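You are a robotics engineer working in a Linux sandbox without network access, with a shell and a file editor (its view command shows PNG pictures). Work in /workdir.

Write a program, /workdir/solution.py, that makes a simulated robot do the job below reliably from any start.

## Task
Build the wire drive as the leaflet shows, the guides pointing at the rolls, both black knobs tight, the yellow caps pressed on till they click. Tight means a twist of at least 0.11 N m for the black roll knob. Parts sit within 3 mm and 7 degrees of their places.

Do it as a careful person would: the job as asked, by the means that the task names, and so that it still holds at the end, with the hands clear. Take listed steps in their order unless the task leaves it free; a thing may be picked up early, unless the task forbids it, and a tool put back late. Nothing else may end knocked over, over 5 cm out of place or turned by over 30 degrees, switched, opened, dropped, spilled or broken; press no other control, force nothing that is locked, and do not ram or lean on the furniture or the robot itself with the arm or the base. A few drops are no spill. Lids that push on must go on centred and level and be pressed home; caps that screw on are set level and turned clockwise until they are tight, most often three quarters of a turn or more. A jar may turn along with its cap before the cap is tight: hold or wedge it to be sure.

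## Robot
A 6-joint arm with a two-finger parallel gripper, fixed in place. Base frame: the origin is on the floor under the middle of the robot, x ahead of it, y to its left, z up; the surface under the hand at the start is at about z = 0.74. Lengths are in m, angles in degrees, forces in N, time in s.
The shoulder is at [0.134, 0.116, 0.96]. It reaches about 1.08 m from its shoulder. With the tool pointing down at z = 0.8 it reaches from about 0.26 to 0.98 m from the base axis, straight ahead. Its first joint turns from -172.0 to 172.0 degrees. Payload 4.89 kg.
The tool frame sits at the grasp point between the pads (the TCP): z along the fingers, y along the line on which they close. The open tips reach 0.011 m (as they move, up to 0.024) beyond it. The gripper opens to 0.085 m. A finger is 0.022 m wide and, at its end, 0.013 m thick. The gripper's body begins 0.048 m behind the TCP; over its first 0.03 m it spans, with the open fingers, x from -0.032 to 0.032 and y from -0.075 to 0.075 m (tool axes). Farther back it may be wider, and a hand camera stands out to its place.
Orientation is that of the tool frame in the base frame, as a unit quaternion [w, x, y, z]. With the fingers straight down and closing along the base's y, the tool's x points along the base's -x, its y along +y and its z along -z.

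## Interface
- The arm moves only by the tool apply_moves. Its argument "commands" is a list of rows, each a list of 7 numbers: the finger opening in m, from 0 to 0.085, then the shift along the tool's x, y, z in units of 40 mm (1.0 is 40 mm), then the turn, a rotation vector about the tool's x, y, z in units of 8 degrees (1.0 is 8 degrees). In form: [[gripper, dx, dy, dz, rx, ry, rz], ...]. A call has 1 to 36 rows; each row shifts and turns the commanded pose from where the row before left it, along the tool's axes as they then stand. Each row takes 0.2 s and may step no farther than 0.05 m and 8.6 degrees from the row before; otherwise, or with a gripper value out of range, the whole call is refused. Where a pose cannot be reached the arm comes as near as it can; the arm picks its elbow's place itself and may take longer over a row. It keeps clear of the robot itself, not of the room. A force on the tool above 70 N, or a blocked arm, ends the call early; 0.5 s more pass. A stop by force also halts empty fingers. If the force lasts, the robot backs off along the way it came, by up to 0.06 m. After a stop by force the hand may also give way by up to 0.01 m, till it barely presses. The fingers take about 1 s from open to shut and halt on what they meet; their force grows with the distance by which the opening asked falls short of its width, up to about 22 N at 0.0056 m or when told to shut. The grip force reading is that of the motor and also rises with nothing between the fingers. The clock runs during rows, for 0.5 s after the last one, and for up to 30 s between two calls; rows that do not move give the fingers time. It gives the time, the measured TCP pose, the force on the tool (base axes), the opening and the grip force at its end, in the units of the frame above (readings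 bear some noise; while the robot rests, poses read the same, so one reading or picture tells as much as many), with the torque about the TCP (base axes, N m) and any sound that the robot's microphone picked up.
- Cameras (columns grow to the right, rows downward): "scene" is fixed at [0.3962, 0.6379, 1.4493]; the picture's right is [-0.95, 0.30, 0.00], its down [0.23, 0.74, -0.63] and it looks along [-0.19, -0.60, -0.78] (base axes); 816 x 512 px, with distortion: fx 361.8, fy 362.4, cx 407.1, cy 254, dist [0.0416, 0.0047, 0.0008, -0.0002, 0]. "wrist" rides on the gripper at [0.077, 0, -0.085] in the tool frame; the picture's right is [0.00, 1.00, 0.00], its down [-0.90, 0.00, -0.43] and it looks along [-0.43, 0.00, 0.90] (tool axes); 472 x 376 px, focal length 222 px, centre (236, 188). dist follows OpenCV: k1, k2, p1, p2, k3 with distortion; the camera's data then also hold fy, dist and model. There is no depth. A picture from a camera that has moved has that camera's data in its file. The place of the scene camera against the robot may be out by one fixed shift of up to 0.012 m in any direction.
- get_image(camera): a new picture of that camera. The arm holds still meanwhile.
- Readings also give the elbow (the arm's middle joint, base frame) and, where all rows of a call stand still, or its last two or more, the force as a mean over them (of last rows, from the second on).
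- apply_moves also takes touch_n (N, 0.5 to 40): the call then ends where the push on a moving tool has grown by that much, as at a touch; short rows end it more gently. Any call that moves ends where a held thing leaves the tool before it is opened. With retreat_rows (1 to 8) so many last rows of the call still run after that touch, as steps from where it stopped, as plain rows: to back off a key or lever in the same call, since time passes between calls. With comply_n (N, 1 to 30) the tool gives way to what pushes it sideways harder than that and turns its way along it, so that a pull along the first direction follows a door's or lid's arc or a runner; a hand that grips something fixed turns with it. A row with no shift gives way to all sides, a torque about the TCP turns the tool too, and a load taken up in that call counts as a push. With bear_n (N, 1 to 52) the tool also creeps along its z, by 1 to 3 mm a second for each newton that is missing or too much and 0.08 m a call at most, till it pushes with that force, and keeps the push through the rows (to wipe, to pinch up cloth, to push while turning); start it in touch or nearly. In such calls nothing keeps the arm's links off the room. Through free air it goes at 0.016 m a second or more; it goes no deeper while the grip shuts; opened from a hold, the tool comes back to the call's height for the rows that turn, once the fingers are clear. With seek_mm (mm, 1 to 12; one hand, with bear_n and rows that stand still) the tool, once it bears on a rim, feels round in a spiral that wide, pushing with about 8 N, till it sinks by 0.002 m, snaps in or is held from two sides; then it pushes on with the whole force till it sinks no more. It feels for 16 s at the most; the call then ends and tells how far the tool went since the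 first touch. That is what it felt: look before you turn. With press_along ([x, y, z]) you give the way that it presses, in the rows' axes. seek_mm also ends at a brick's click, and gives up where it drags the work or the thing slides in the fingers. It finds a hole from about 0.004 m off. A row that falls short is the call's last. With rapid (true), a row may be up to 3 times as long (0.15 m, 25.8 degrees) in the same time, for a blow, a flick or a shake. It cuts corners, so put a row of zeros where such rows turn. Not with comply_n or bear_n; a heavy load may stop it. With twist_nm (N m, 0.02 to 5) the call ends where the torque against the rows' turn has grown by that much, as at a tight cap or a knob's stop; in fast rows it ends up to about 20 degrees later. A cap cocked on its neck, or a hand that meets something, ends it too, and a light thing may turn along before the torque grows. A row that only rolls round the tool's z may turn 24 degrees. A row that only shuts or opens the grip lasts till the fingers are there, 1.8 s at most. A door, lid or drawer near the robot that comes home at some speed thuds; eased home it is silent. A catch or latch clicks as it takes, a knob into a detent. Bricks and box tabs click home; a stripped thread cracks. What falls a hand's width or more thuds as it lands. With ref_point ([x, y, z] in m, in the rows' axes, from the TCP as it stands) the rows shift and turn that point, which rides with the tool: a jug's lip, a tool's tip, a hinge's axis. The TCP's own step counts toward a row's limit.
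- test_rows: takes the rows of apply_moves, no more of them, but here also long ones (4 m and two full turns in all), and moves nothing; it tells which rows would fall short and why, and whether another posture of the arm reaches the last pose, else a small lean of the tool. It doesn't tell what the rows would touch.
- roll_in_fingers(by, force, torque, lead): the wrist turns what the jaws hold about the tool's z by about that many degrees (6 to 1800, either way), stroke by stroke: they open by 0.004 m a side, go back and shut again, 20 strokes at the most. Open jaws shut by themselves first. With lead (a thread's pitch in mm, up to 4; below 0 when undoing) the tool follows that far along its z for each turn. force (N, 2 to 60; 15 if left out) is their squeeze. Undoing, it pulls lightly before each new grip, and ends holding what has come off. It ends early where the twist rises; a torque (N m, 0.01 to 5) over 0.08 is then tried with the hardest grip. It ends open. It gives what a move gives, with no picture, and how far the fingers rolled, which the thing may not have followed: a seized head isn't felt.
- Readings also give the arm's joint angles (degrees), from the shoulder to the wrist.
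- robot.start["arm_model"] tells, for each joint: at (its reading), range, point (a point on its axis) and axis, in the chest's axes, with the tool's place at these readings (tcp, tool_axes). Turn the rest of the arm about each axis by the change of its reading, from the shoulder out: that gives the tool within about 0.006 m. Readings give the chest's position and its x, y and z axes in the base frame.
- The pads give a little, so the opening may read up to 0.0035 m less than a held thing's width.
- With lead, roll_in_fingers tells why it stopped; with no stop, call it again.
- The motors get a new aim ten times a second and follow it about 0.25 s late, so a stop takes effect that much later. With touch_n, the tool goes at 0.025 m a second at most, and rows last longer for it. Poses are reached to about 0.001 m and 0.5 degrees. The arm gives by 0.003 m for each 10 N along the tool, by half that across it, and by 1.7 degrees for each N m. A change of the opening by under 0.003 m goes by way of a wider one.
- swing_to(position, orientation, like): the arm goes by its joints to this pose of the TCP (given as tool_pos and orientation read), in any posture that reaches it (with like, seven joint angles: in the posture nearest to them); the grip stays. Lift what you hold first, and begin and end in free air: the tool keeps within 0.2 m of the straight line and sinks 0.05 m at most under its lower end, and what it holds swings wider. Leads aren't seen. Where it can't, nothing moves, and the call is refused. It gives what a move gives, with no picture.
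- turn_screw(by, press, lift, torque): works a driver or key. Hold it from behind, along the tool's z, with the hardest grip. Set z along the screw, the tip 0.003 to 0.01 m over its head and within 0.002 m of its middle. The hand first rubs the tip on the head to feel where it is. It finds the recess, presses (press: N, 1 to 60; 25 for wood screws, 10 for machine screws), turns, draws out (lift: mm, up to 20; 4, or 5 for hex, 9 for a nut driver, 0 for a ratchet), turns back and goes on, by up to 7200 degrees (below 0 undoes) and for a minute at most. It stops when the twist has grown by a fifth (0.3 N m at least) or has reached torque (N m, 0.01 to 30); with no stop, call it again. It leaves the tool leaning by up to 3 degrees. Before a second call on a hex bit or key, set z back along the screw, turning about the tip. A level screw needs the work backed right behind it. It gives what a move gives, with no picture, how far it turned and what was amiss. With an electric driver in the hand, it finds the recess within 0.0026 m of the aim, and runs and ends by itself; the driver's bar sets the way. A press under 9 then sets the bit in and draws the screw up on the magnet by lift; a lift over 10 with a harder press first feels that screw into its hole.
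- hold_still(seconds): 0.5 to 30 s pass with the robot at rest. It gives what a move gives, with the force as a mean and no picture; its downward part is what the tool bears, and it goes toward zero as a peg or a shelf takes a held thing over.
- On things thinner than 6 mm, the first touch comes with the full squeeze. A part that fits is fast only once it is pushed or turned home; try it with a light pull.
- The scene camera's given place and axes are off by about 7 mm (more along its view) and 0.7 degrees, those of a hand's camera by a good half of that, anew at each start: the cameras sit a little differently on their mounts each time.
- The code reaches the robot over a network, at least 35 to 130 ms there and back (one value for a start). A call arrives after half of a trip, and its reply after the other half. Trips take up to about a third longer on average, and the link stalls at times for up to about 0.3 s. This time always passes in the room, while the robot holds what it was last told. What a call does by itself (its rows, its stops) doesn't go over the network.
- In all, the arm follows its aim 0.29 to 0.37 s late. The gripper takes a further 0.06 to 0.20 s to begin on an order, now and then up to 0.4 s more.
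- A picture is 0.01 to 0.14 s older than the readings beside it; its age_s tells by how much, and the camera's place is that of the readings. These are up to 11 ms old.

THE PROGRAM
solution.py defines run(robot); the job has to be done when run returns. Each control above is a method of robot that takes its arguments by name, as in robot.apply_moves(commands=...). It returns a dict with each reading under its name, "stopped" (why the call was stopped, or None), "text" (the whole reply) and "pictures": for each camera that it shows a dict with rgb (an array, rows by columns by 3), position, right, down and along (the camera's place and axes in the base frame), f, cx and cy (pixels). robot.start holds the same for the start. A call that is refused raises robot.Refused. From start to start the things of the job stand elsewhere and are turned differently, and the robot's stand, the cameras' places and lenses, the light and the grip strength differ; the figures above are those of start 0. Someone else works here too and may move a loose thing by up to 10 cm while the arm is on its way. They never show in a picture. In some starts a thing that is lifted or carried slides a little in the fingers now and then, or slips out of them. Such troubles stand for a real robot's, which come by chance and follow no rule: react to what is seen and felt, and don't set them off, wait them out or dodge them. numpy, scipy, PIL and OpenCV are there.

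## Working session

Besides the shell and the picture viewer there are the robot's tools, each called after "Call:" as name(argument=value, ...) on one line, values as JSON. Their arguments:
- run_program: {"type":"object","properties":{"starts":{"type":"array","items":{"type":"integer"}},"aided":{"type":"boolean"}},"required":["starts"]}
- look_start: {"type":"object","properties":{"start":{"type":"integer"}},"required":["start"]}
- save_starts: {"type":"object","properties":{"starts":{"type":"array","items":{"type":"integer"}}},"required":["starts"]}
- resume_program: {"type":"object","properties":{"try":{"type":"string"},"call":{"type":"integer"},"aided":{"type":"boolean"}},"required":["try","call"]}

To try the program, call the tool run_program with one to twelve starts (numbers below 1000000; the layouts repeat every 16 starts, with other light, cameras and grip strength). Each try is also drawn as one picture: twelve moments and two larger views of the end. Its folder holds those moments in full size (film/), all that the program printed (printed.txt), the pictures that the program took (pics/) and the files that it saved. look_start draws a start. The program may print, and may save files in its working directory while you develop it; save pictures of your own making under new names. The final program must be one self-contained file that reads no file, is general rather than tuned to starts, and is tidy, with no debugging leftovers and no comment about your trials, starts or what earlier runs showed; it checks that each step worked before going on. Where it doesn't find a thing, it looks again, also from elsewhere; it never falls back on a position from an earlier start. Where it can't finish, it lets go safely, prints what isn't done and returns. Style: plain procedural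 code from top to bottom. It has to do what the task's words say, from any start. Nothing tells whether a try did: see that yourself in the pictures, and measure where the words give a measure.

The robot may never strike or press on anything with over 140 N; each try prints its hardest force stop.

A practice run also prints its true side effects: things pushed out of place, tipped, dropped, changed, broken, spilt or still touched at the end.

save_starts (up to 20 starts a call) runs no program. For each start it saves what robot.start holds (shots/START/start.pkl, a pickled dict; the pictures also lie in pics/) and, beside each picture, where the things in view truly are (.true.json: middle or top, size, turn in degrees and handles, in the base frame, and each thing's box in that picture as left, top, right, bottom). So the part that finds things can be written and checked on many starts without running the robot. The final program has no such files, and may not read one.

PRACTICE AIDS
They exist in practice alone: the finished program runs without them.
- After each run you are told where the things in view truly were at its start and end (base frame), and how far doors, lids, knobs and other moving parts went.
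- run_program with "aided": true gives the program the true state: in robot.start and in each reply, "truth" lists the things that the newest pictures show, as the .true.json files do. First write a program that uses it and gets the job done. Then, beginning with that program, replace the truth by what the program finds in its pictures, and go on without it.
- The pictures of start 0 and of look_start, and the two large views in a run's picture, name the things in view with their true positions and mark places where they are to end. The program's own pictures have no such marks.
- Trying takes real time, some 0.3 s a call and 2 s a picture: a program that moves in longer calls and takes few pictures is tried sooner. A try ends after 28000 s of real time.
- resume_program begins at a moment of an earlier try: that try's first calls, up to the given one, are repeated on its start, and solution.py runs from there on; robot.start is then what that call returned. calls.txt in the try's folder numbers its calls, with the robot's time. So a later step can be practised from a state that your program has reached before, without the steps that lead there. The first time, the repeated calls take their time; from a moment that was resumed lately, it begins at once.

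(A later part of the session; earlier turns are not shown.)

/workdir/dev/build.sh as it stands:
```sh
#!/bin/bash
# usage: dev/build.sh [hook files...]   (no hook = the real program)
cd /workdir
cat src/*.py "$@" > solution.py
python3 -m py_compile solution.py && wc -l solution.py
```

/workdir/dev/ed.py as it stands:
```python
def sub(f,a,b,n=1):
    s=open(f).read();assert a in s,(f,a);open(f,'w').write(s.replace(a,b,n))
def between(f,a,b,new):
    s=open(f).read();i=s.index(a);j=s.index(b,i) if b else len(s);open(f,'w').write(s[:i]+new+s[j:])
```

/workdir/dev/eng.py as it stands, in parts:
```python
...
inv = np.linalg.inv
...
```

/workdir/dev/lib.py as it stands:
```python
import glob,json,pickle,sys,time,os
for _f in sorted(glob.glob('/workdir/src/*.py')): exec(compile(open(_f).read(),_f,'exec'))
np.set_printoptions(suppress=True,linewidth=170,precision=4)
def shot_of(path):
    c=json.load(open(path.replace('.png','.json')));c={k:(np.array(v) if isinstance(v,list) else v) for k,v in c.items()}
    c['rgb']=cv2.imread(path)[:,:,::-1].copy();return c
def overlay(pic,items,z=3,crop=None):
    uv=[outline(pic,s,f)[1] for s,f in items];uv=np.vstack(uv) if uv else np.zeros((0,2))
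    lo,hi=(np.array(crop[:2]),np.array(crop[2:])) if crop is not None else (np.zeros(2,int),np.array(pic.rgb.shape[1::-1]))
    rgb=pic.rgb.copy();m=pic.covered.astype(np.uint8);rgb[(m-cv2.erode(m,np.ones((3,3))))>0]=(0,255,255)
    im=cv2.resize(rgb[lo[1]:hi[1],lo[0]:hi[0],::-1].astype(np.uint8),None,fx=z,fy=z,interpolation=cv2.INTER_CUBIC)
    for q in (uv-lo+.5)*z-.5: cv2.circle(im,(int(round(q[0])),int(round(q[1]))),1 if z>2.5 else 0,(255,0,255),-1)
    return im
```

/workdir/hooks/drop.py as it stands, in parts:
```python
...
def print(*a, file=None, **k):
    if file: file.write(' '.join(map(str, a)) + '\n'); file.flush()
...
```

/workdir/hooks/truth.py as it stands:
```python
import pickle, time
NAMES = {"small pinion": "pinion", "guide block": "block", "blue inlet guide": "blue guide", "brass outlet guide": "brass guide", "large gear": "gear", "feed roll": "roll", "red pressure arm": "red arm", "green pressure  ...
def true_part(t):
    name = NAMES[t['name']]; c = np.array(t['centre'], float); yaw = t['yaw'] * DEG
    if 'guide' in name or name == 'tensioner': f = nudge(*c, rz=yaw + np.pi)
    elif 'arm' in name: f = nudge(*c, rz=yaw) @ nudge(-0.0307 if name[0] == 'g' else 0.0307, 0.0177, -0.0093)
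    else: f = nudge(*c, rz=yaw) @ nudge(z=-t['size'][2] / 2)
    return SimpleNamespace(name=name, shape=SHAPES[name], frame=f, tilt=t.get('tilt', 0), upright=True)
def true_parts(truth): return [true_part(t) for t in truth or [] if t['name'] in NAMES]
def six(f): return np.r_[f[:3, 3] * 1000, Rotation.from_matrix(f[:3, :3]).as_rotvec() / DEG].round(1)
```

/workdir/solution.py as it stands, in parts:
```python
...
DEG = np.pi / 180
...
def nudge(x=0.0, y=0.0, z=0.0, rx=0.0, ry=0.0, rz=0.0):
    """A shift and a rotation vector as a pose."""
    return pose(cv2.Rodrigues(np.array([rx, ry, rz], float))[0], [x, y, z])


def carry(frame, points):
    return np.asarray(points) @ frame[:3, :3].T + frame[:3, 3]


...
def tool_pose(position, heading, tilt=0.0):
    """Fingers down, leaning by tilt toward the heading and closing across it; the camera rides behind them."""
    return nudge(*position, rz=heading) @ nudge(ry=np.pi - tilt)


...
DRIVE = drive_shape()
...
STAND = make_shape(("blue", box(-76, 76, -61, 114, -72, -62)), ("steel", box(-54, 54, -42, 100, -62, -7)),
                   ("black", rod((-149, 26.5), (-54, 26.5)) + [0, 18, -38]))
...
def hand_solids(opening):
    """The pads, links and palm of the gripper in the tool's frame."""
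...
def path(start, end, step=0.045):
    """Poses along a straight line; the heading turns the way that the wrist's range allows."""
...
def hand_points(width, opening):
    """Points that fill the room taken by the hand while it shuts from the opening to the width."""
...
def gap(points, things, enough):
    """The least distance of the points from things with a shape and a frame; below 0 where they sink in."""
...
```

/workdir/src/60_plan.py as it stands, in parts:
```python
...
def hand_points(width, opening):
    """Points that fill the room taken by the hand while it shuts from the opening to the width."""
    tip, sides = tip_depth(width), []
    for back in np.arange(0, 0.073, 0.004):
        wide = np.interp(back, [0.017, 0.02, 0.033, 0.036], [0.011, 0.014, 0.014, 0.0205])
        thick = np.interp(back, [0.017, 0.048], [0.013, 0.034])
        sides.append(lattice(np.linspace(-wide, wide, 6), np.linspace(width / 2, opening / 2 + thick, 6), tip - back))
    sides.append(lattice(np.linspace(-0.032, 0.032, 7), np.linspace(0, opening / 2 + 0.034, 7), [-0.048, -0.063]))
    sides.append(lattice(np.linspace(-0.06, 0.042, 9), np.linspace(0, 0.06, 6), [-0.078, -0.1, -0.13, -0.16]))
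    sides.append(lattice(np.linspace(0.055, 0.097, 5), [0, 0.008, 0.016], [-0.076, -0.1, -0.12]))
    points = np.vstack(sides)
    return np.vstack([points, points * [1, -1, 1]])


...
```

View /workdir/v/a.png

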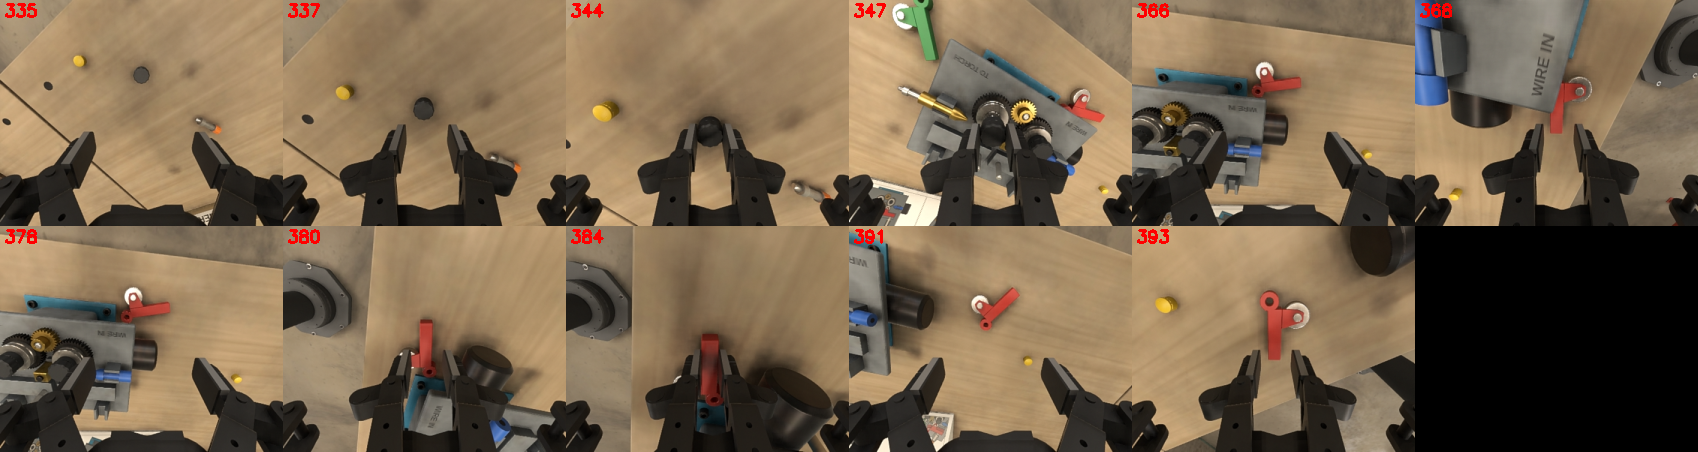

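```bash
cd /workdir; grep -l 'met something' runs/0{28,30,31,33,36,37}*/printed.txt; for r in runs/03[016]_*; do grep -H -B4 'met something' $r/log.txt | cut -c1-230; done | head -30; cat > /tmp/c.py <<'E'
import sys,json,numpy as np
sys.path.insert(0,'/workdir')
from solution import *
np.set_printoptions(suppress=True)
drive=nudge(0.601,-0.4315,0.812,rz=-135*DEG)
tool=tool_pose([0.6538,-0.2896,0.7679],59.6*DEG)
things=[SimpleNamespace(shape=s,frame=drive) for s in (DRIVE,STAND)]
print('plate corner in tool frame',(carry(np.linalg.inv(tool)@drive,[[-.1104,-.0478,0],[-.1104,-.0478,-.007],[-.1104,0,0]])*1000).round(1))
for op in (0.0215,0.0285):
    h=hand_points(0.0145,op);g=np.array([gap(carry(tool,p[None]),things,0.03) for p in h]);k=np.argsort(g)[:4];print(op,(g[k]*1000).round(1),(h[k]*1000).round())
    print('solids',[round(gap(carry(tool,np.vstack([np.linspace(a,b,20) for a in s for b in s])),things,0.03)*1000,1) for s in hand_solids(op)])
E
python /tmp/c.py; sed -n 316,330p runs/037_start248/calls.txt | tr '\n' ';'
```

```text
runs/030_start121/printed.txt
runs/031_start104/printed.txt
runs/033_start232/printed.txt
runs/037_start248/printed.txt
runs/030_start121/log.txt-1306.7 #505 inspect roll* [-379.  372.] f0.34 s0.40 c0.10 v0.40 q0.5 -> roll* [-408.  369.] f0.60 s0.22 c0.00 v1.00 q4.2 true-est(tool) [ 306.3   82.9 -242.6] dyaw 0 tilt=0
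runs/030_start121/log.txt-1306.7 #505   grip FETCH lean24 t-42 w37 o51 m-3
runs/030_start121/log.txt-1335.3 #507   follow True true-est(tool) [-265.9 -193.8 -226.5] dyaw 0 tilt=0
runs/030_start121/log.txt-1342.8 #512       apply_moves {'touch_n': 8} uv [-383.  352.  -21.] op 0.0535 F [-7.8, 4.4, -7.7] stopped in row 2: the force on the tool changed by as much as was asked; the commanded pose now lies on th
runs/030_start121/log.txt:1347.1 #514 !! grasp the fingers met something beside the roll 
--
runs/030_start121/log.txt-1364.7 #525 inspect roll* [-408.  369.] f0.60 s0.22 c0.00 v1.00 q4.2 -> roll* [-414.  362.] f0.60 s0.28 c0.00 v1.00 q5.4 true-est(tool) [ 299.8   80.3 -245.8] dyaw 0 tilt=0
runs/030_start121/log.txt-1364.7 #525   grip FETCH lean45 t-42 w38 o52 m-15
runs/030_start121/log.txt-1397.0 #527   follow True true-est(tool) [-271.9 -165.5 -235.3] dyaw 0 tilt=0
runs/030_start121/log.txt-1403.0 #532       apply_moves {'touch_n': 8} uv [-387.  343.   -8.] op 0.0525 F [-5.0, 0.8, 2.7] stopped in row 2: the force on the tool changed by as much as was asked; the commanded pose now lies on the
runs/030_start121/log.txt:1407.2 #534 !! grasp the fingers met something beside the roll 
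--
runs/030_start121/log.txt-1468.6 #563 inspect roll* [-411.  363.] f0.60 s0.19 c0.00 v1.00 q1.1 -> roll* [-413.  367.] f0.60 s0.36 c0.00 v1.00 q2.0 true-est(tool) [ 305.3   87.9 -243.8] dyaw 0 tilt=0
runs/030_start121/log.txt-1468.6 #563   grip FETCH lean47 t-42 w37 o51 m-40
runs/030_start121/log.txt-1497.2 #565   follow True true-est(tool) [-294.  -104.4 -251.1] dyaw 0 tilt=0
runs/030_start121/log.txt-1498.5 #567       apply_moves {'touch_n': 8} uv [-403.  356.  -33.] op 0.0511 F [-1.6, 0.5, 0.5] stopped in row 5: the force on the tool changed by as much as was asked; the commanded pose now lies on the
runs/030_start121/log.txt:1503.6 #569 !! grasp the fingers met something beside the roll 
runs/031_start104/log.txt-1046.1 #352 inspect red arm [-121.  -67.] f0.77 s0.63 c0.03 v0.98 q11.8 -> red arm [-121.  -67.] f0.80 s0.64 c0.08 v1.00 q12.2 true-est(tool) [ 0.   0.8 -0. ] dyaw -0 tilt=0
runs/031_start104/log.txt-1046.1 #352   grip final lean0 t0 w14 o28 m6
runs/031_start104/log.txt-1052.2 #354   follow True true-est(tool) [-1.4 -0.  -0. ] dyaw -0 tilt=0
runs/031_start104/log.txt-1056.9 #358       apply_moves {'touch_n': 8} uv [-140.  -60.  -42.] op 0.0286 F [-0.2, 1.2, -0.2] stopped in row 6: the force on the tool changed by as much as was asked; the commanded pose now lies on th
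runs/031_start104/log.txt:1062.1 #360 !! grasp the fingers met something beside the red arm 
plate corner in tool frame [[ 30.2  -7.8 -44.1]
 [ 30.2  -7.8 -37.1]
 [ 42.3 -54.1 -44.1]]
0.0215 [3.9 3.9 3.9 3.9] [[ 32. -22. -48.]
 [ 32.  -7. -48.]
 [ 32. -30. -48.]
 [ 32. -15. -48.]]
solids [np.float64(23.4), np.float64(23.0), np.float64(17.4), 30.0, np.float64(23.4), np.float64(12.9), np.float64(10.0), np.float64(12.8), np.float64(17.9), np.float64(21.0)]
0.0285 [3.9 3.9 3.9 4.4] [[ 32. -24. -48.]
 [ 32.  -8. -48.]
 [ 32. -16. -48.]
 [ 32. -32. -48.]]
solids [np.float64(26.2), np.float64(26.4), np.float64(18.3), 30.0, np.float64(23.0), np.float64(10.1), np.float64(10.3), np.float64(10.1), np.float64(17.9), np.float64(21.0)]
316 992.2 s apply_moves;317 998.1 s apply_moves;318 998.2 s get_image;319 1004.4 s apply_moves;320 1004.5 s get_image;321 1006.8 s apply_moves;322 1008.2 s apply_moves;323 1009.7 s apply_moves;324 1011.1 s apply_moves;325 1013.5 s apply_moves;326 1014.9 s apply_moves;327 1016.7 s apply_moves;328 1021.9 s apply_moves;329 1022.0 s get_image;330 1029.7 s apply_moves;
```

```bash
cd /workdir; cat dev/t30.py | cut -c1-200 | head -40; cat > /tmp/g.py <<'E'
import sys,json,pickle,numpy as np,importlib.util
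from multiprocessing import Pool
def load(path):
    ns={};exec(open(path).read()+open('/workdir/hooks/truth.py').read(),ns);return ns
def work(a):
    path,s=a;N=load(path);from types import SimpleNamespace as NS
    import re,glob
    run=[r for r in glob.glob('/workdir/runs/03[016]_start*') if int(r.split('start')[-1])%16==s and int(r.split('start')[-1]) not in (121,104)][0]
    E=pickle.load(open(run+'/ev.pkl','rb'));drive=E['drive']
    parts=[]
    for e in E['ev']:
        if 'survey' in e['tags'] and e['n']<32 or 'measure_drive' in e['tags']:
            for p in N['true_parts'](e['truth']):
                if all(np.linalg.norm(p.frame[:3,3]-q.frame[:3,3])>0.005 for q in parts): parts.append(p)
    job=NS(drive=drive,bench=drive[2,3]-0.072,loose=parts,fitted=[],failed=[],misses=[],setbacks=0,aim=N['tool_pose']([.5,0,1],0))
    out=[]
    for p in parts:
        try:
            g=N['choose_grip'](job,p);out.append((p.name,g.final,round(N['tilt_of'](g.tool)*57.3),round(g.merit*1000)))
        except RuntimeError: out.append((p.name,None))
    return out
if __name__=='__main__':
    with Pool(8) as P:
        a=P.map(work,[('/workdir/keep/v037.py',s) for s in range(16)]);b=P.map(work,[('/workdir/solution.py',s) for s in range(16)])
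    for s,(x,y) in enumerate(zip(a,b)):
        print(s,len(x),'ungrippable',sum(u[1] is None for u in y),[(u,v) for u,v in zip(x,y) if u[1:3]!=v[1:3]])
E
python - <<'E'
import sys;sys.path.insert(0,'dev')
from ed import sub
sub('src/60_plan.py','np.linspace(0, opening / 2 + 0.034, 7), [-0.048, -0.063]))','np.linspace(0, opening / 2 + 0.034, 7), [-0.044, -0.06]))')
E
dev/build.sh; OMP_NUM_THREADS=1 timeout 550 python /tmp/g.py
```

```text
exec(open('/workdir/dev/data.py').read())
# mix stands and part layouts: can every part be gripped, stood on a free spot and seated?
L=pickle.load(open('dev/drives.pkl','rb'));rng=np.random.default_rng(int(sys.argv[1]));t0=time.time();n=0;nf=0
while time.time()-t0<float(sys.argv[2]):
    k=rng.integers(16);yaw=rng.choice([-45,-90,-135])*DEG
    u=rng.choice(np.arange(-.33,.33,.05));v=rng.choice([-.48,-.53,-.58,-.63,-.68,-.73,-.78])
    D=nudge(z=.812,rz=yaw)@nudge(-u,-v)
    T=layout_truth(k)
    for t in T:
        t.frame=D@inv(L[k])@t.frame;m=middle_of(t);t.frame=nudge(*m+[*rng.normal(0,.004,2),0],rz=rng.uniform(0,7))@nudge(*-m)@t.frame
    if max(norm(middle_of(t)[:2]) for t in T)>1.1: continue
    job=SimpleNamespace(drive=D,bench=.74,loose=T,fitted=[],failed=[],misses=[],lost=set(),setbacks=0,aim=tool_pose([.5,0,1],0));n+=1
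    tag=f'k{k} yaw{yaw/DEG:.0f} u{u:.2f} v{v:.2f}'
    for name,place,y,entry in STEPS:
        c=[p for p in job.loose if p.name==name]
        if not c: continue
        p=c[0];seat=D@nudge(*np.array(place)/1000,rz=y*DEG);uv=(carry(inv(D),middle_of(p))[:2]*1000).round();r=norm(middle_of(p)[:2]-SHOULDER[:2])
        try:
            for i in range(3):
                for job.setbacks in (0,2,5,11):
                    try: g=choose_grip(job,p);break
                    except RuntimeError:
                        if job.setbacks==11: raise
                if job.setbacks: print(tag,name,uv,f'r{r:.2f} needs setbacks',job.setbacks,flush=True)
                job.setbacks=0;job.at=job.aim=g.tool;p.hold=inv(g.tool)@p.frame;p.width=g.width;forget(job,p)
                if g.final: break
                nf+=1;tool=free_place(job,p);p.frame=tool@p.hold;job.loose.append(p)
                if not p.upright: print(tag,name,uv,'not upright')
            else: print(tag,name,uv,'3 fetches')
            s=roomiest(job,p,seat)
            if not reachable(nudge(z=entry/1000+.008)@tool_for(p,s),.004): print(tag,name,'seat out of reach',flush=True)
        except RuntimeError as e:
            print(tag,name,uv,f'r{r:.2f} FAIL',e,flush=True);forget(job,p)
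        p.frame=seat;job.fitted.append(p)
print('layouts',n,'fetches',nf)
1723 solution.py
0 16 ungrippable 0 []
1 16 ungrippable 0 [(('brass guide', True, 0, 7), ('brass guide', False, 0, 15))]
2 16 ungrippable 0 []
3 16 ungrippable 0 []
4 16 ungrippable 0 []
5 16 ungrippable 0 []
6 16 ungrippable 0 [(('red arm', True, 0, 7), ('red arm', False, -15, 10))]
7 16 ungrippable 0 []
8 16 ungrippable 0 [(('red arm', True, 0, 7), ('red arm', False, 0, 10))]
9 16 ungrippable 0 []
10 16 ungrippable 0 []
11 16 ungrippable 0 [(('tensioner', True, 0, 6), ('tensioner', False, 0, 15))]
12 16 ungrippable 0 []
13 16 ungrippable 0 []
14 16 ungrippable 0 [(('pinion', False, 15, 10), ('pinion', False, 0, 9))]
15 16 ungrippable 0 []
```

```bash
cd /workdir; head -5 dev/data.py | cut -c1-160; for i in 1 2 3 4; do (OMP_NUM_THREADS=1 timeout 400 python dev/t30.py $i 200 > /tmp/t30_$i.txt 2>&1 &) ; done; sleep 235; cat /tmp/t30_*.txt | tail -20; diff keep/v037.py solution.py; awk 'length>120' solution.py; cp solution.py keep/v038.py; cp -r src keep/src038
```

```text
exec(open('/workdir/dev/lib.py').read());exec(open('/workdir/hooks/truth.py').read())
cv2.setNumThreads(1)
EXTRA={7:[("orange tensioner",[.533,.657,.747],44),("red pressure arm",[.414,.715,.749],108),("blue inlet guide",[.516,.81,.747],-85),("brass outlet guide",[.65
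def layout_truth(k):
    th={}
layouts 9 fetches 20
layouts 5 fetches 12
layouts 6 fetches 16
layouts 6 fetches 23
1052c1052
<     sides.append(lattice(np.linspace(-0.032, 0.032, 7), np.linspace(0, opening / 2 + 0.034, 7), [-0.048, -0.063]))
---
>     sides.append(lattice(np.linspace(-0.032, 0.032, 7), np.linspace(0, opening / 2 + 0.034, 7), [-0.044, -0.06]))
```

Call:
run_program(starts=[256,257,258,259,260,261,262,263,264,265,267,270], aided=false)

```text
start 256: the program ran to its end; ended at 1352 s after 485 calls; force stops 0; side effects: none; picture: runs/038_start256/film.png
truly, at the start (base frame, m): small pinion middle [0.543, 0.122, 0.75], turned -98.0 degrees; guide block middle [0.526, 0.182, 0.756], turned 26.0 degrees; blue inlet guide middle [0.845, 0.142, 0.747], turned 168.0 degrees; brass outlet guide middle [0.77, -0.167, 0.747], turned -81.0 degrees; large gear middle [0.807, 0.029, 0.751], turned -55.0 degrees; feed roll middle [0.605, 0.306, 0.746], turned -50.0 degrees; red pressure arm middle [0.704, 0.24, 0.749], turned 32.0 degrees; orange tensioner middle [0.694, -0.315, 0.747], turned 23.0 degrees; large gear middle [0.821, -0.073, 0.751], turned -70.0 degrees; feed roll middle [0.552, -0.236, 0.746], turned 30.0 degrees; green pressure arm middle [0.674, -0.186, 0.749], turned 70.0 degrees; orange tensioner middle [0.885, -0.115, 0.747], turned 88.0 degrees; black roll knob middle [0.671, 0.369, 0.749], turned 170.0 degrees; yellow pivot cap middle [0.569, 0.397, 0.747], turned 51.0 degrees; black roll knob middle [0.695, -0.379, 0.749], turned 150.0 degrees; yellow pivot cap middle [0.78, -0.295, 0.747], turned -38.0 degrees
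truly, at the end (base frame, m): small pinion middle [0.609, 0.02, 0.822], turned -109.0 degrees; guide block middle [0.648, 0.02, 0.828], turned -90.0 degrees; blue inlet guide middle [0.649, 0.104, 0.828], turned 89.0 degrees; brass outlet guide middle [0.648, -0.064, 0.828], turned -91.0 degrees; large gear middle [0.63, -0.012, 0.823], turned -116.0 degrees; feed roll middle [0.63, 0.052, 0.828], turned -152.0 degrees; red pressure arm middle [0.676, 0.067, 0.832], turned -89.0 degrees; orange tensioner middle [0.724, -0.05, 0.83], turned 0.0 degrees; large gear middle [0.63, 0.052, 0.823], turned -154.0 degrees; feed roll middle [0.63, -0.013, 0.828], turned -7.0 degrees; green pressure arm middle [0.676, -0.027, 0.832], turned -92.0 degrees; orange tensioner middle [0.724, 0.09, 0.83], turned 0.0 degrees; black roll knob middle [0.63, -0.012, 0.844], turned -179.0 degrees; yellow pivot cap middle [0.694, 0.004, 0.846], turned -18.0 degrees; black roll knob middle [0.63, 0.052, 0.844], turned 168.0 degrees; yellow pivot cap middle [0.694, 0.036, 0.846], turned -12.0 degrees
Setback: the arm was stopped on its way: stopped in row 2: the held thing left the tool; the commanded pose is now the measured one
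Setback: the arm was stopped on its way: stopped in row 7: the held thing left the tool; the commanded pose is now the measured one
Setback: the arm was stopped on its way: stopped in row 9: the held thing left the tool; the commanded pose is now the measured one
Setback: the knob has slid in the fingers
Setback: the arm was stopped on its way: stopped in row 8: the held thing left the tool; the commanded pose is now the measured one
The wire drive is built.

start 257: the program ran to its end; ended at 1153 s after 420 calls; force stops 0; side effects: none; picture: runs/038_start257/film.png
truly, at the start (base frame, m): small pinion middle [0.254, 0.701, 0.75], turned 97.0 degrees; guide block middle [0.545, 0.737, 0.756], turned -127.0 degrees; blue inlet guide middle [0.454, 0.716, 0.747], turned 88.0 degrees; brass outlet guide middle [0.728, 0.515, 0.747], turned 133.0 degrees; large gear middle [0.367, 0.674, 0.751], turned 173.0 degrees; feed roll middle [0.183, 0.894, 0.746], turned 71.0 degrees; red pressure arm middle [0.403, 0.846, 0.749], turned -138.0 degrees; orange tensioner middle [0.699, 0.604, 0.747], turned -49.0 degrees; large gear middle [0.597, 0.418, 0.751], turned 128.0 degrees; feed roll middle [0.852, 0.251, 0.746], turned -133.0 degrees; green pressure arm middle [0.864, 0.426, 0.749], turned -53.0 degrees; orange tensioner middle [0.797, 0.189, 0.747], turned 153.0 degrees; black roll knob middle [0.123, 0.786, 0.749], turned 151.0 degrees; yellow pivot cap middle [0.332, 0.734, 0.747], turned 120.0 degrees; black roll knob middle [0.709, 0.341, 0.749], turned 124.0 degrees; yellow pivot cap middle [0.907, 0.284, 0.747], turned -29.0 degrees
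truly, at the end (base frame, m): small pinion middle [0.487, 0.515, 0.822], turned 71.0 degrees; guide block middle [0.515, 0.543, 0.828], turned -45.0 degrees; blue inlet guide middle [0.456, 0.603, 0.828], turned 135.0 degrees; brass outlet guide middle [0.574, 0.484, 0.828], turned -45.0 degrees; large gear middle [0.48, 0.553, 0.823], turned 179.0 degrees; feed roll middle [0.479, 0.554, 0.828], turned -33.0 degrees; red pressure arm middle [0.501, 0.596, 0.832], turned -44.0 degrees; orange tensioner middle [0.618, 0.548, 0.83], turned 45.0 degrees; large gear middle [0.525, 0.507, 0.823], turned -36.0 degrees; feed roll middle [0.525, 0.507, 0.828], turned -168.0 degrees; green pressure arm middle [0.567, 0.529, 0.832], turned -47.0 degrees; orange tensioner middle [0.52, 0.647, 0.83], turned 45.0 degrees; black roll knob middle [0.525, 0.508, 0.844], turned 151.0 degrees; yellow pivot cap middle [0.536, 0.587, 0.846], turned 56.0 degrees; black roll knob middle [0.479, 0.553, 0.844], turned 122.0 degrees; yellow pivot cap middle [0.559, 0.564, 0.846], turned 8.0 degrees
Setback: the red arm does not seem to be in its seat
The wire drive is built.

start 258: the program ran to its end; ended at 1166 s after 408 calls; force stops 0; side effects: none; picture: runs/038_start258/film.png
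truly, at the start (base frame, m): small pinion middle [0.209, 0.68, 0.75], turned 94.0 degrees; guide block middle [0.258, 0.767, 0.756], turned -15.0 degrees; blue inlet guide middle [0.237, 0.818, 0.747], turned -146.0 degrees; brass outlet guide middle [0.589, 0.607, 0.747], turned 134.0 degrees; large gear middle [0.354, 0.898, 0.751], turned 101.0 degrees; feed roll middle [0.02, 0.747, 0.746], turned -32.0 degrees; red pressure arm middle [0.51, 0.694, 0.749], turned 152.0 degrees; orange tensioner middle [0.582, 0.546, 0.747], turned 134.0 degrees; large gear middle [0.643, 0.293, 0.751], turned 93.0 degrees; feed roll middle [0.549, 0.209, 0.746], turned -27.0 degrees; green pressure arm middle [0.44, 0.386, 0.749], turned -54.0 degrees; orange tensioner middle [0.744, 0.451, 0.747], turned 95.0 degrees; black roll knob middle [0.142, 0.773, 0.749], turned -156.0 degrees; yellow pivot cap middle [0.1, 0.825, 0.747], turned 37.0 degrees; black roll knob middle [0.524, 0.346, 0.749], turned -114.0 degrees; yellow pivot cap middle [0.645, 0.484, 0.747], turned -147.0 degrees
truly, at the end (base frame, m): small pinion middle [0.31, 0.551, 0.822], turned -175.0 degrees; guide block middle [0.339, 0.579, 0.828], turned -46.0 degrees; blue inlet guide middle [0.279, 0.638, 0.828], turned 135.0 degrees; brass outlet guide middle [0.398, 0.52, 0.828], turned -45.0 degrees; large gear middle [0.348, 0.543, 0.823], turned 2.0 degrees; feed roll middle [0.302, 0.589, 0.828], turned 4.0 degrees; red pressure arm middle [0.325, 0.631, 0.832], turned -44.0 degrees; orange tensioner middle [0.342, 0.682, 0.83], turned 45.0 degrees; large gear middle [0.302, 0.589, 0.823], turned -163.0 degrees; feed roll middle [0.349, 0.542, 0.828], turned 1.0 degrees; green pressure arm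 middle [0.391, 0.565, 0.832], turned -46.0 degrees; orange tensioner middle [0.441, 0.583, 0.83], turned 45.0 degrees; black roll knob middle [0.303, 0.588, 0.844], turned 156.0 degrees; yellow pivot cap middle [0.382, 0.6, 0.846], turned 53.0 degrees; black roll knob middle [0.348, 0.543, 0.844], turned -68.0 degrees; yellow pivot cap middle [0.359, 0.622, 0.846], turned -121.0 degrees
The wire drive is built.

start 259: the program ran to its end; ended at 1475 s after 530 calls; force stops 0; side effects: none; picture: runs/038_start259/film.png
truly, at the start (base frame, m): small pinion middle [0.03, 0.911, 0.75], turned -66.0 degrees; guide block middle [0.275, 0.712, 0.756], turned -1.0 degrees; blue inlet guide middle [0.253, 0.85, 0.747], turned 169.0 degrees; brass outlet guide middle [0.661, 0.595, 0.747], turned 138.0 degrees; large gear middle [0.125, 0.964, 0.751], turned -60.0 degrees; feed roll middle [0.119, 0.844, 0.746], turned 42.0 degrees; red pressure arm middle [0.318, 0.783, 0.749], turned 161.0 degrees; orange tensioner middle [0.78, 0.386, 0.747], turned 17.0 degrees; large gear middle [0.772, 0.29, 0.751], turned 143.0 degrees; feed roll middle [0.619, 0.207, 0.746], turned -88.0 degrees; green pressure arm middle [0.561, 0.685, 0.749], turned 80.0 degrees; orange tensioner middle [0.704, 0.262, 0.747], turned 101.0 degrees; black roll knob middle [0.117, 0.773, 0.749], turned -49.0 degrees; yellow pivot cap middle [0.186, 0.845, 0.747], turned -155.0 degrees; black roll knob middle [0.543, 0.301, 0.749], turned 151.0 degrees; yellow pivot cap middle [0.536, 0.489, 0.747], turned 141.0 degrees
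truly, at the end (base frame, m): small pinion middle [0.381, 0.551, 0.822], turned -99.0 degrees; guide block middle [0.409, 0.579, 0.828], turned 135.0 degrees; blue inlet guide middle [0.35, 0.638, 0.828], turned 135.0 degrees; brass outlet guide middle [0.468, 0.52, 0.828], turned -45.0 degrees; large gear middle [0.419, 0.543, 0.823], turned 64.0 degrees; feed roll middle [0.373, 0.588, 0.828], turned 0.0 degrees; red pressure arm middle [0.395, 0.631, 0.832], turned -44.0 degrees; orange tensioner middle [0.512, 0.583, 0.83], turned 45.0 degrees; large gear middle [0.373, 0.588, 0.823], turned -101.0 degrees; feed roll middle [0.419, 0.542, 0.828], turned -130.0 degrees; green pressure arm middle [0.462, 0.565, 0.832], turned -46.0 degrees; orange tensioner middle [0.413, 0.682, 0.83], turned 45.0 degrees; black roll knob middle [0.373, 0.588, 0.844], turned -116.0 degrees; yellow pivot cap middle [0.43, 0.622, 0.846], turned -180.0 degrees; black roll knob middle [0.419, 0.543, 0.844], turned -151.0 degrees; yellow pivot cap middle [0.453, 0.6, 0.846], turned 61.0 degrees
Setback: the arm was stopped on its way: stopped in row 14: the held thing left the tool; the commanded pose is now the measured one
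Setback: the arm was stopped on its way: stopped in row 10: the held thing left the tool; the commanded pose is now the measured one
Setback: the arm was stopped on its way: stopped in row 12: the held thing left the tool; the commanded pose is now the measured one
Setback: the arm was stopped on its way: stopped in row 8: the held thing left the tool; the commanded pose is now the measured one
Setback: the arm was stopped on its way: stopped in row 13: the held thing left the tool; the commanded pose is now the measured one
Setback: the fingers did not shut on the cap
The wire drive is built.

start 260: the program ran to its end; ended at 1201 s after 457 calls; force stops 0; side effects: none; picture: runs/038_start260/film.png
truly, at the start (base frame, m): small pinion middle [0.447, -0.255, 0.75], turned 49.0 degrees; guide block middle [0.763, -0.232, 0.756], turned 59.0 degrees; blue inlet guide middle [0.654, -0.151, 0.747], turned -29.0 degrees; brass outlet guide middle [0.633, -0.457, 0.747], turned 90.0 degrees; large gear middle [0.657, 0.059, 0.751], turned 153.0 degrees; feed roll middle [0.47, 0.119, 0.746], turned -44.0 degrees; red pressure arm middle [0.545, -0.118, 0.749], turned -49.0 degrees; orange tensioner middle [0.752, -0.465, 0.747], turned 85.0 degrees; large gear middle [0.466, -0.492, 0.751], turned 152.0 degrees; feed roll middle [0.442, -0.725, 0.746], turned 16.0 degrees; green pressure arm middle [0.804, -0.741, 0.749], turned 3.0 degrees; orange tensioner middle [0.76, -0.657, 0.747], turned -20.0 degrees; black roll knob middle [0.49, 0.003, 0.749], turned -71.0 degrees; yellow pivot cap middle [0.586, -0.009, 0.747], turned -173.0 degrees; black roll knob middle [0.632, -0.684, 0.749], turned 44.0 degrees; yellow pivot cap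 middle [0.495, -0.663, 0.747], turned 75.0 degrees
truly, at the end (base frame, m): small pinion middle [0.509, -0.33, 0.822], turned 9.0 degrees; guide block middle [0.548, -0.33, 0.828], turned 90.0 degrees; blue inlet guide middle [0.549, -0.246, 0.828], turned 89.0 degrees; brass outlet guide middle [0.548, -0.414, 0.828], turned -90.0 degrees; large gear middle [0.53, -0.362, 0.823], turned 81.0 degrees; feed roll middle [0.529, -0.297, 0.828], turned -126.0 degrees; red pressure arm middle [0.576, -0.284, 0.832], turned -89.0 degrees; orange tensioner middle [0.624, -0.26, 0.83], turned -1.0 degrees; large gear middle [0.53, -0.298, 0.823], turned 141.0 degrees; feed roll middle [0.53, -0.361, 0.828], turned 55.0 degrees; green pressure arm middle [0.575, -0.376, 0.832], turned -92.0 degrees; orange tensioner middle [0.624, -0.4, 0.83], turned 0.0 degrees; black roll knob middle [0.53, -0.298, 0.844], turned -95.0 degrees; yellow pivot cap middle [0.594, -0.314, 0.846], turned 167.0 degrees; black roll knob middle [0.53, -0.362, 0.844], turned 24.0 degrees; yellow pivot cap middle [0.594, -0.346, 0.846], turned 94.0 degrees
Setback: the roll is no longer where it was seen
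Setback: the green arm did not go into its seat
The wire drive is built.

start 261: the program ran to its end; ended at 1241 s after 456 calls; force stops 0; side effects: none; picture: runs/038_start261/film.png
truly, at the start (base frame, m): small pinion middle [0.125, 0.887, 0.75], turned 60.0 degrees; guide block middle [-0.005, 0.676, 0.756], turned 85.0 degrees; blue inlet guide middle [0.398, 0.727, 0.747], turned 145.0 degrees; brass outlet guide middle [0.574, 0.453, 0.747], turned -163.0 degrees; large gear middle [-0.065, 0.775, 0.751], turned 99.0 degrees; feed roll middle [0.17, 0.676, 0.746], turned 109.0 degrees; red pressure arm middle [0.281, 0.779, 0.749], turned -44.0 degrees; orange tensioner middle [0.508, 0.474, 0.747], turned -147.0 degrees; large gear middle [0.355, 0.343, 0.751], turned -83.0 degrees; feed roll middle [0.591, 0.247, 0.746], turned 156.0 degrees; green pressure arm middle [0.617, 0.118, 0.749], turned -177.0 degrees; orange tensioner middle [0.598, 0.349, 0.747], turned -78.0 degrees; black roll knob middle [0.103, 0.624, 0.749], turned 124.0 degrees; yellow pivot cap middle [0.198, 0.611, 0.747], turned 55.0 degrees; black roll knob middle [0.5, 0.231, 0.749], turned 175.0 degrees; yellow pivot cap middle [0.724, 0.183, 0.747], turned -112.0 degrees
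truly, at the end (base frame, m): small pinion middle [0.31, 0.48, 0.822], turned 26.0 degrees; guide block middle [0.338, 0.509, 0.828], turned 135.0 degrees; blue inlet guide middle [0.279, 0.567, 0.828], turned 135.0 degrees; brass outlet guide middle [0.398, 0.449, 0.828], turned -45.0 degrees; large gear middle [0.303, 0.517, 0.823], turned 138.0 degrees; feed roll middle [0.347, 0.473, 0.828], turned 20.0 degrees; red pressure arm middle [0.324, 0.56, 0.832], turned -43.0 degrees; orange tensioner middle [0.442, 0.512, 0.83], turned 46.0 degrees; large gear middle [0.347, 0.473, 0.823], turned -178.0 degrees; feed roll middle [0.303, 0.517, 0.828], turned -93.0 degrees; green pressure arm middle [0.391, 0.495, 0.832], turned -46.0 degrees; orange tensioner middle [0.342, 0.612, 0.83], turned 45.0 degrees; black roll knob middle [0.303, 0.518, 0.844], turned 74.0 degrees; yellow pivot cap middle [0.359, 0.552, 0.846], turned 141.0 degrees; black roll knob middle [0.348, 0.472, 0.844], turned -118.0 degrees; yellow pivot cap middle [0.382, 0.529, 0.846], turned -26.0 degrees
Setback: the arm was stopped on its way: stopped in row 11: the held thing left the tool; the commanded pose is now the measured one
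Setback: the arm was stopped on its way: stopped in row 11: the held thing left the tool; the commanded pose is now the measured one
The wire drive is built.

start 262: the program ran to its end; ended at 1180 s after 442 calls; force stops 0; side effects: none; picture: runs/038_start262/film.png
truly, at the start (base frame, m): small pinion middle [0.217, 0.8, 0.75], turned -169.0 degrees; guide block middle [0.408, 0.753, 0.756], turned 132.0 degrees; blue inlet guide middle [0.357, 0.793, 0.747], turned 114.0 degrees; brass outlet guide middle [0.722, 0.509, 0.747], turned -159.0 degrees; large gear middle [0.337, 0.882, 0.751], turned -176.0 degrees; feed roll middle [0.19, 0.667, 0.746], turned -34.0 degrees; red pressure arm middle [0.511, 0.697, 0.749], turned 61.0 degrees; orange tensioner middle [0.741, 0.357, 0.747], turned 8.0 degrees; large gear middle [0.682, 0.446, 0.751], turned 40.0 degrees; feed roll middle [0.578, 0.281, 0.746], turned -16.0 degrees; green pressure arm middle [0.474, 0.401, 0.749], turned 81.0 degrees; orange tensioner middle [0.663, 0.227, 0.747], turned -152.0 degrees; black roll knob middle [0.178, 0.852, 0.749], turned 119.0 degrees; yellow pivot cap middle [0.256, 0.881, 0.747], turned -127.0 degrees; black roll knob middle [0.599, 0.437, 0.749], turned 26.0 degrees; yellow pivot cap middle [0.76, 0.284, 0.747], turned -54.0 degrees
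truly, at the end (base frame, m): small pinion middle [0.381, 0.551, 0.822], turned 166.0 degrees; guide block middle [0.409, 0.579, 0.828], turned 135.0 degrees; blue inlet guide middle [0.35, 0.638, 0.828], turned 135.0 degrees; brass outlet guide middle [0.468, 0.519, 0.828], turned -45.0 degrees; large gear middle [0.418, 0.543, 0.823], turned 85.0 degrees; feed roll middle [0.418, 0.544, 0.828], turned -130.0 degrees; red pressure arm middle [0.396, 0.631, 0.832], turned -44.0 degrees; orange tensioner middle [0.413, 0.682, 0.83], turned 45.0 degrees; large gear middle [0.374, 0.589, 0.823], turned 127.0 degrees; feed roll middle [0.374, 0.589, 0.828], turned 76.0 degrees; green pressure arm middle [0.461, 0.565, 0.832], turned -47.0 degrees; orange tensioner middle [0.513, 0.583, 0.83], turned 45.0 degrees; black roll knob middle [0.373, 0.588, 0.844], turned 72.0 degrees; yellow pivot cap middle [0.43, 0.622, 0.846], turned -152.0 degrees; black roll knob middle [0.419, 0.543, 0.844], turned 73.0 degrees; yellow pivot cap middle [0.452, 0.6, 0.846], turned 31.0 degrees
The wire drive is built.

start 263: the program ran to its end; ended at 1160 s after 439 calls; force stops 0; side effects: none; picture: runs/038_start263/film.png
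truly, at the start (base frame, m): small pinion middle [0.221, 0.673, 0.75], turned 168.0 degrees; guide block middle [0.299, 0.777, 0.756], turned 37.0 degrees; blue inlet guide middle [0.516, 0.81, 0.747], turned -85.0 degrees; brass outlet guide middle [0.651, 0.527, 0.747], turned 112.0 degrees; large gear middle [0.286, 0.56, 0.751], turned 46.0 degrees; feed roll middle [0.232, 0.803, 0.746], turned 33.0 degrees; red pressure arm middle [0.414, 0.715, 0.749], turned 108.0 degrees; orange tensioner middle [0.533, 0.657, 0.747], turned 44.0 degrees; large gear middle [0.525, 0.403, 0.751], turned -152.0 degrees; feed roll middle [0.622, 0.232, 0.746], turned 177.0 degrees; green pressure arm middle [0.875, 0.307, 0.749], turned -171.0 degrees; orange tensioner middle [0.575, 0.465, 0.747], turned -66.0 degrees; black roll knob middle [0.109, 0.769, 0.749], turned -66.0 degrees; yellow pivot cap middle [0.35, 0.76, 0.747], turned -158.0 degrees; black roll knob middle [0.635, 0.383, 0.749], turned -146.0 degrees; yellow pivot cap middle [0.717, 0.504, 0.747], turned -123.0 degrees
truly, at the end (base frame, m): small pinion middle [0.416, 0.516, 0.822], turned 143.0 degrees; guide block middle [0.444, 0.544, 0.828], turned -44.0 degrees; blue inlet guide middle [0.385, 0.603, 0.828], turned 135.0 degrees; brass outlet guide middle [0.503, 0.484, 0.828], turned -45.0 degrees; large gear middle [0.409, 0.553, 0.823], turned 122.0 degrees; feed roll middle [0.409, 0.553, 0.828], turned 78.0 degrees; red pressure arm middle [0.43, 0.595, 0.832], turned -43.0 degrees; orange tensioner middle [0.547, 0.548, 0.83], turned 45.0 degrees; large gear middle [0.454, 0.507, 0.823], turned -138.0 degrees; feed roll middle [0.453, 0.507, 0.828], turned 132.0 degrees; green pressure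 arm middle [0.496, 0.529, 0.832], turned -46.0 degrees; orange tensioner middle [0.448, 0.647, 0.83], turned 45.0 degrees; black roll knob middle [0.409, 0.553, 0.844], turned -130.0 degrees; yellow pivot cap middle [0.465, 0.587, 0.846], turned -173.0 degrees; black roll knob middle [0.454, 0.508, 0.844], turned -84.0 degrees; yellow pivot cap middle [0.488, 0.564, 0.846], turned -158.0 degrees
Setback: the red arm has slid in the fingers
Setback: the green arm has slid in the fingers
The wire drive is built.

start 264: the program ran to its end; ended at 1212 s after 450 calls; force stops 0; side effects: none; picture: runs/038_start264/film.png
truly, at the start (base frame, m): small pinion middle [0.802, -0.516, 0.75], turned -67.0 degrees; guide block middle [0.831, -0.287, 0.756], turned 38.0 degrees; blue inlet guide middle [0.774, -0.419, 0.747], turned 23.0 degrees; brass outlet guide middle [0.596, -0.833, 0.747], turned -119.0 degrees; large gear middle [0.965, -0.366, 0.751], turned -16.0 degrees; feed roll middle [0.882, -0.075, 0.746], turned -37.0 degrees; red pressure arm middle [0.639, -0.298, 0.749], turned -121.0 degrees; orange tensioner middle [0.544, -0.579, 0.747], turned 48.0 degrees; large gear middle [0.54, -0.709, 0.751], turned 64.0 degrees; feed roll middle [0.374, -0.603, 0.746], turned 131.0 degrees; green pressure arm middle [0.457, -0.53, 0.749], turned -11.0 degrees; orange tensioner middle [0.461, -0.777, 0.747], turned -18.0 degrees; black roll knob middle [0.729, -0.186, 0.749], turned 101.0 degrees; yellow pivot cap middle [0.891, -0.242, 0.747], turned -143.0 degrees; black roll knob middle [0.318, -0.707, 0.749], turned -64.0 degrees; yellow pivot cap middle [0.22, -0.704, 0.747], turned -85.0 degrees
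truly, at the end (base frame, m): small pinion middle [0.586, -0.416, 0.822], turned -62.0 degrees; guide block middle [0.614, -0.445, 0.828], turned 45.0 degrees; blue inlet guide middle [0.674, -0.386, 0.828], turned 45.0 degrees; brass outlet guide middle [0.554, -0.503, 0.828], turned -135.0 degrees; large gear middle [0.579, -0.454, 0.823], turned -115.0 degrees; feed roll middle [0.579, -0.454, 0.828], turned -152.0 degrees; red pressure arm middle [0.667, -0.431, 0.832], turned -134.0 degrees; orange tensioner middle [0.619, -0.548, 0.83], turned -45.0 degrees; large gear middle [0.624, -0.408, 0.823], turned 159.0 degrees; feed roll middle [0.624, -0.408, 0.828], turned 156.0 degrees; green pressure arm middle [0.601, -0.496, 0.832], turned -136.0 degrees; orange tensioner middle [0.718, -0.449, 0.83], turned -45.0 degrees; black roll knob middle [0.578, -0.454, 0.844], turned 128.0 degrees; yellow pivot cap middle [0.635, -0.488, 0.846], turned 163.0 degrees; black roll knob middle [0.624, -0.409, 0.844], turned -55.0 degrees; yellow pivot cap middle [0.658, -0.465, 0.846], turned -42.0 degrees
The wire drive is built.

start 265: the program ran to its end; ended at 1427 s after 523 calls; force stops 0; side effects: none; picture: runs/038_start265/film.png
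truly, at the start (base frame, m): small pinion middle [0.618, -0.063, 0.75], turned -148.0 degrees; guide block middle [0.836, 0.188, 0.756], turned -135.0 degrees; blue inlet guide middle [0.851, -0.072, 0.747], turned 42.0 degrees; large gear middle [0.806, -0.27, 0.751], turned -46.0 degrees; feed roll middle [0.743, -0.009, 0.746], turned -125.0 degrees; red pressure arm middle [0.777, -0.131, 0.749], turned 2.0 degrees; orange tensioner middle [0.378, -0.476, 0.747], turned 0.0 degrees; large gear middle [0.396, -0.329, 0.751], turned -136.0 degrees; feed roll middle [0.28, -0.388, 0.746], turned -124.0 degrees; green pressure arm middle [0.511, -0.363, 0.749], turned 107.0 degrees; orange tensioner middle [0.415, -0.22, 0.747], turned -51.0 degrees; black roll knob middle [0.71, 0.072, 0.749], turned 171.0 degrees; yellow pivot cap middle [0.972, 0.055, 0.747], turned -30.0 degrees; black roll knob middle [0.278, -0.49, 0.749], turned -178.0 degrees; yellow pivot cap middle [0.502, -0.484, 0.747], turned -21.0 degrees
truly, at the end (base frame, m): small pinion middle [0.55, -0.169, 0.822], turned -108.0 degrees; guide block middle [0.578, -0.197, 0.828], turned -135.0 degrees; blue inlet guide middle [0.638, -0.137, 0.828], turned 45.0 degrees; brass outlet guide middle [0.519, -0.256, 0.828], turned -135.0 degrees; large gear middle [0.543, -0.206, 0.823], turned 32.0 degrees; feed roll middle [0.589, -0.162, 0.828], turned -91.0 degrees; red pressure arm middle [0.631, -0.183, 0.832], turned -133.0 degrees; orange tensioner middle [0.682, -0.201, 0.83], turned -45.0 degrees; large gear middle [0.589, -0.162, 0.823], turned -37.0 degrees; feed roll middle [0.544, -0.206, 0.828], turned -160.0 degrees; green pressure arm middle [0.565, -0.249, 0.832], turned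 -136.0 degrees; orange tensioner middle [0.583, -0.3, 0.83], turned -45.0 degrees; black roll knob middle [0.543, -0.206, 0.844], turned 168.0 degrees; yellow pivot cap middle [0.6, -0.24, 0.846], turned -12.0 degrees; black roll knob middle [0.588, -0.161, 0.844], turned 179.0 degrees; yellow pivot cap middle [0.622, -0.218, 0.846], turned 3.0 degrees
Setback: the green arm is no longer where it was seen
Setback: the tensioner does not seem to be in its seat
The wire drive is built.

start 267: the program ran to its end; ended at 1155 s after 422 calls; force stops 0; side effects: none; picture: runs/038_start267/film.png
truly, at the start (base frame, m): small pinion middle [0.351, 0.686, 0.75], turned -118.0 degrees; guide block middle [0.307, 0.494, 0.756], turned 106.0 degrees; blue inlet guide middle [0.477, 0.591, 0.747], turned -141.0 degrees; brass outlet guide middle [0.645, 0.351, 0.747], turned 170.0 degrees; large gear middle [0.287, 0.419, 0.751], turned -114.0 degrees; feed roll middle [0.204, 0.585, 0.746], turned 125.0 degrees; red pressure arm middle [0.165, 0.753, 0.749], turned 36.0 degrees; orange tensioner middle [0.575, 0.506, 0.747], turned -158.0 degrees; large gear middle [0.818, 0.372, 0.751], turned -179.0 degrees; feed roll middle [0.621, 0.182, 0.746], turned -140.0 degrees; green pressure arm middle [0.551, 0.286, 0.749], turned -114.0 degrees; orange tensioner middle [0.811, 0.177, 0.747], turned -106.0 degrees; black roll knob middle [0.43, 0.607, 0.749], turned -74.0 degrees; yellow pivot cap middle [0.27, 0.551, 0.747], turned 122.0 degrees; black roll knob middle [0.599, 0.105, 0.749], turned -121.0 degrees; yellow pivot cap middle [0.739, 0.299, 0.747], turned -71.0 degrees
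truly, at the end (base frame, m): small pinion middle [0.417, 0.374, 0.822], turned -144.0 degrees; guide block middle [0.444, 0.402, 0.828], turned 135.0 degrees; blue inlet guide middle [0.385, 0.461, 0.828], turned 135.0 degrees; brass outlet guide middle [0.504, 0.343, 0.828], turned -45.0 degrees; large gear middle [0.409, 0.411, 0.823], turned 162.0 degrees; feed roll middle [0.409, 0.411, 0.828], turned 30.0 degrees; red pressure arm middle [0.43, 0.454, 0.832], turned -43.0 degrees; orange tensioner middle [0.547, 0.406, 0.83], turned 46.0 degrees; large gear middle [0.454, 0.366, 0.823], turned 110.0 degrees; feed roll middle [0.455, 0.366, 0.828], turned -166.0 degrees; green pressure arm middle [0.497, 0.388, 0.832], turned -46.0 degrees; orange tensioner middle [0.448, 0.505, 0.83], turned 45.0 degrees; black roll knob middle [0.409, 0.412, 0.844], turned -99.0 degrees; yellow pivot cap middle [0.465, 0.445, 0.846], turned 98.0 degrees; black roll knob middle [0.454, 0.366, 0.844], turned -38.0 degrees; yellow pivot cap middle [0.488, 0.423, 0.846], turned -74.0 degrees
Setback: the brass guide does not seem to be in its seat
The wire drive is built.

start 270: the program ran to its end; ended at 1313 s after 475 calls; force stops 0; side effects: none; picture: runs/038_start270/film.png
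truly, at the start (base frame, m): small pinion middle [0.462, 0.126, 0.75], turned -32.0 degrees; guide block middle [0.443, 0.298, 0.756], turned -177.0 degrees; blue inlet guide middle [0.713, 0.222, 0.747], turned -26.0 degrees; brass outlet guide middle [0.642, -0.326, 0.747], turned -148.0 degrees; large gear middle [0.719, 0.351, 0.751], turned -58.0 degrees; feed roll middle [0.54, 0.22, 0.746], turned -79.0 degrees; red pressure arm middle [0.712, 0.075, 0.749], turned -103.0 degrees; orange tensioner middle [0.717, -0.409, 0.747], turned -67.0 degrees; large gear middle [0.507, -0.125, 0.751], turned 143.0 degrees; feed roll middle [0.507, -0.387, 0.746], turned 103.0 degrees; green pressure arm middle [0.703, -0.123, 0.749], turned -145.0 degrees; orange tensioner middle [0.609, -0.147, 0.747], turned 112.0 degrees; black roll knob middle [0.542, 0.273, 0.749], turned -10.0 degrees; yellow pivot cap middle [0.589, 0.333, 0.747], turned -95.0 degrees; black roll knob middle [0.551, -0.293, 0.749], turned -122.0 degrees; yellow pivot cap middle [0.631, -0.206, 0.747], turned 7.0 degrees
truly, at the end (base frame, m): small pinion middle [0.509, 0.02, 0.822], turned -11.0 degrees; guide block middle [0.549, 0.019, 0.828], turned 90.0 degrees; blue inlet guide middle [0.548, 0.104, 0.828], turned 90.0 degrees; brass outlet guide middle [0.548, -0.064, 0.828], turned -90.0 degrees; large gear middle [0.53, -0.012, 0.823], turned 75.0 degrees; feed roll middle [0.529, 0.052, 0.828], turned 131.0 degrees; red pressure arm middle [0.577, 0.067, 0.832], turned -90.0 degrees; orange tensioner middle [0.624, -0.051, 0.83], turned 0.0 degrees; large gear middle [0.53, 0.052, 0.823], turned -20.0 degrees; feed roll middle [0.53, -0.012, 0.828], turned 73.0 degrees; green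 pressure arm middle [0.576, -0.027, 0.832], turned -91.0 degrees; orange tensioner middle [0.624, 0.09, 0.83], turned 0.0 degrees; black roll knob middle [0.53, -0.012, 0.844], turned 8.0 degrees; yellow pivot cap middle [0.594, 0.036, 0.846], turned -124.0 degrees; black roll knob middle [0.53, 0.052, 0.844], turned -105.0 degrees; yellow pivot cap middle [0.594, 0.004, 0.846], turned 111.0 degrees
Setback: the arm was stopped on its way: stopped in row 12: the held thing left the tool; the commanded pose is now the measured one
Setback: the arm was stopped on its way: stopped in row 3: the held thing left the tool; the commanded pose is now the measured one
Setback: the cap has slid in the fingers
The wire drive is built.
```

```bash
cd /workdir; cmp solution.py keep/v038.py && cmp solution.py runs/038_start256/solution.py && echo "final = validated"; grep -c 'pickle\|truth\|imwrite\|open(' solution.py; cat runs/038_*/printed.txt | sed 's/the arm was stopped.*held thing left.*/dropped/' | sort | uniq -c; python - <<'E'
import cv2,glob,numpy as np
t=[]
for r in sorted(glob.glob('runs/038_start*')):
    fs=sorted(glob.glob(r+'/pics/*wrist.png'),key=lambda f:int(f.split('/')[-1].split('_')[0]))
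    im=cv2.imread(fs[-3])[40:300,60:412];cv2.putText(im,r[-3:],(4,16),0,.55,(0,0,255),2);t.append(im)
cv2.imwrite('v/b.png',np.vstack([np.hstack(t[i:i+4]) for i in (0,4,8)]))
E
```

```text
final = validated
0
     13 Setback: dropped
      1 Setback: the brass guide does not seem to be in its seat
      1 Setback: the cap has slid in the fingers
      1 Setback: the fingers did not shut on the cap
      1 Setback: the green arm did not go into its seat
      1 Setback: the green arm has slid in the fingers
      1 Setback: the green arm is no longer where it was seen
      1 Setback: the knob has slid in the fingers
      1 Setback: the red arm does not seem to be in its seat
      1 Setback: the red arm has slid in the fingers
      1 Setback: the roll is no longer where it was seen
      1 Setback: the tensioner does not seem to be in its seat
     12 The wire drive is built.
```

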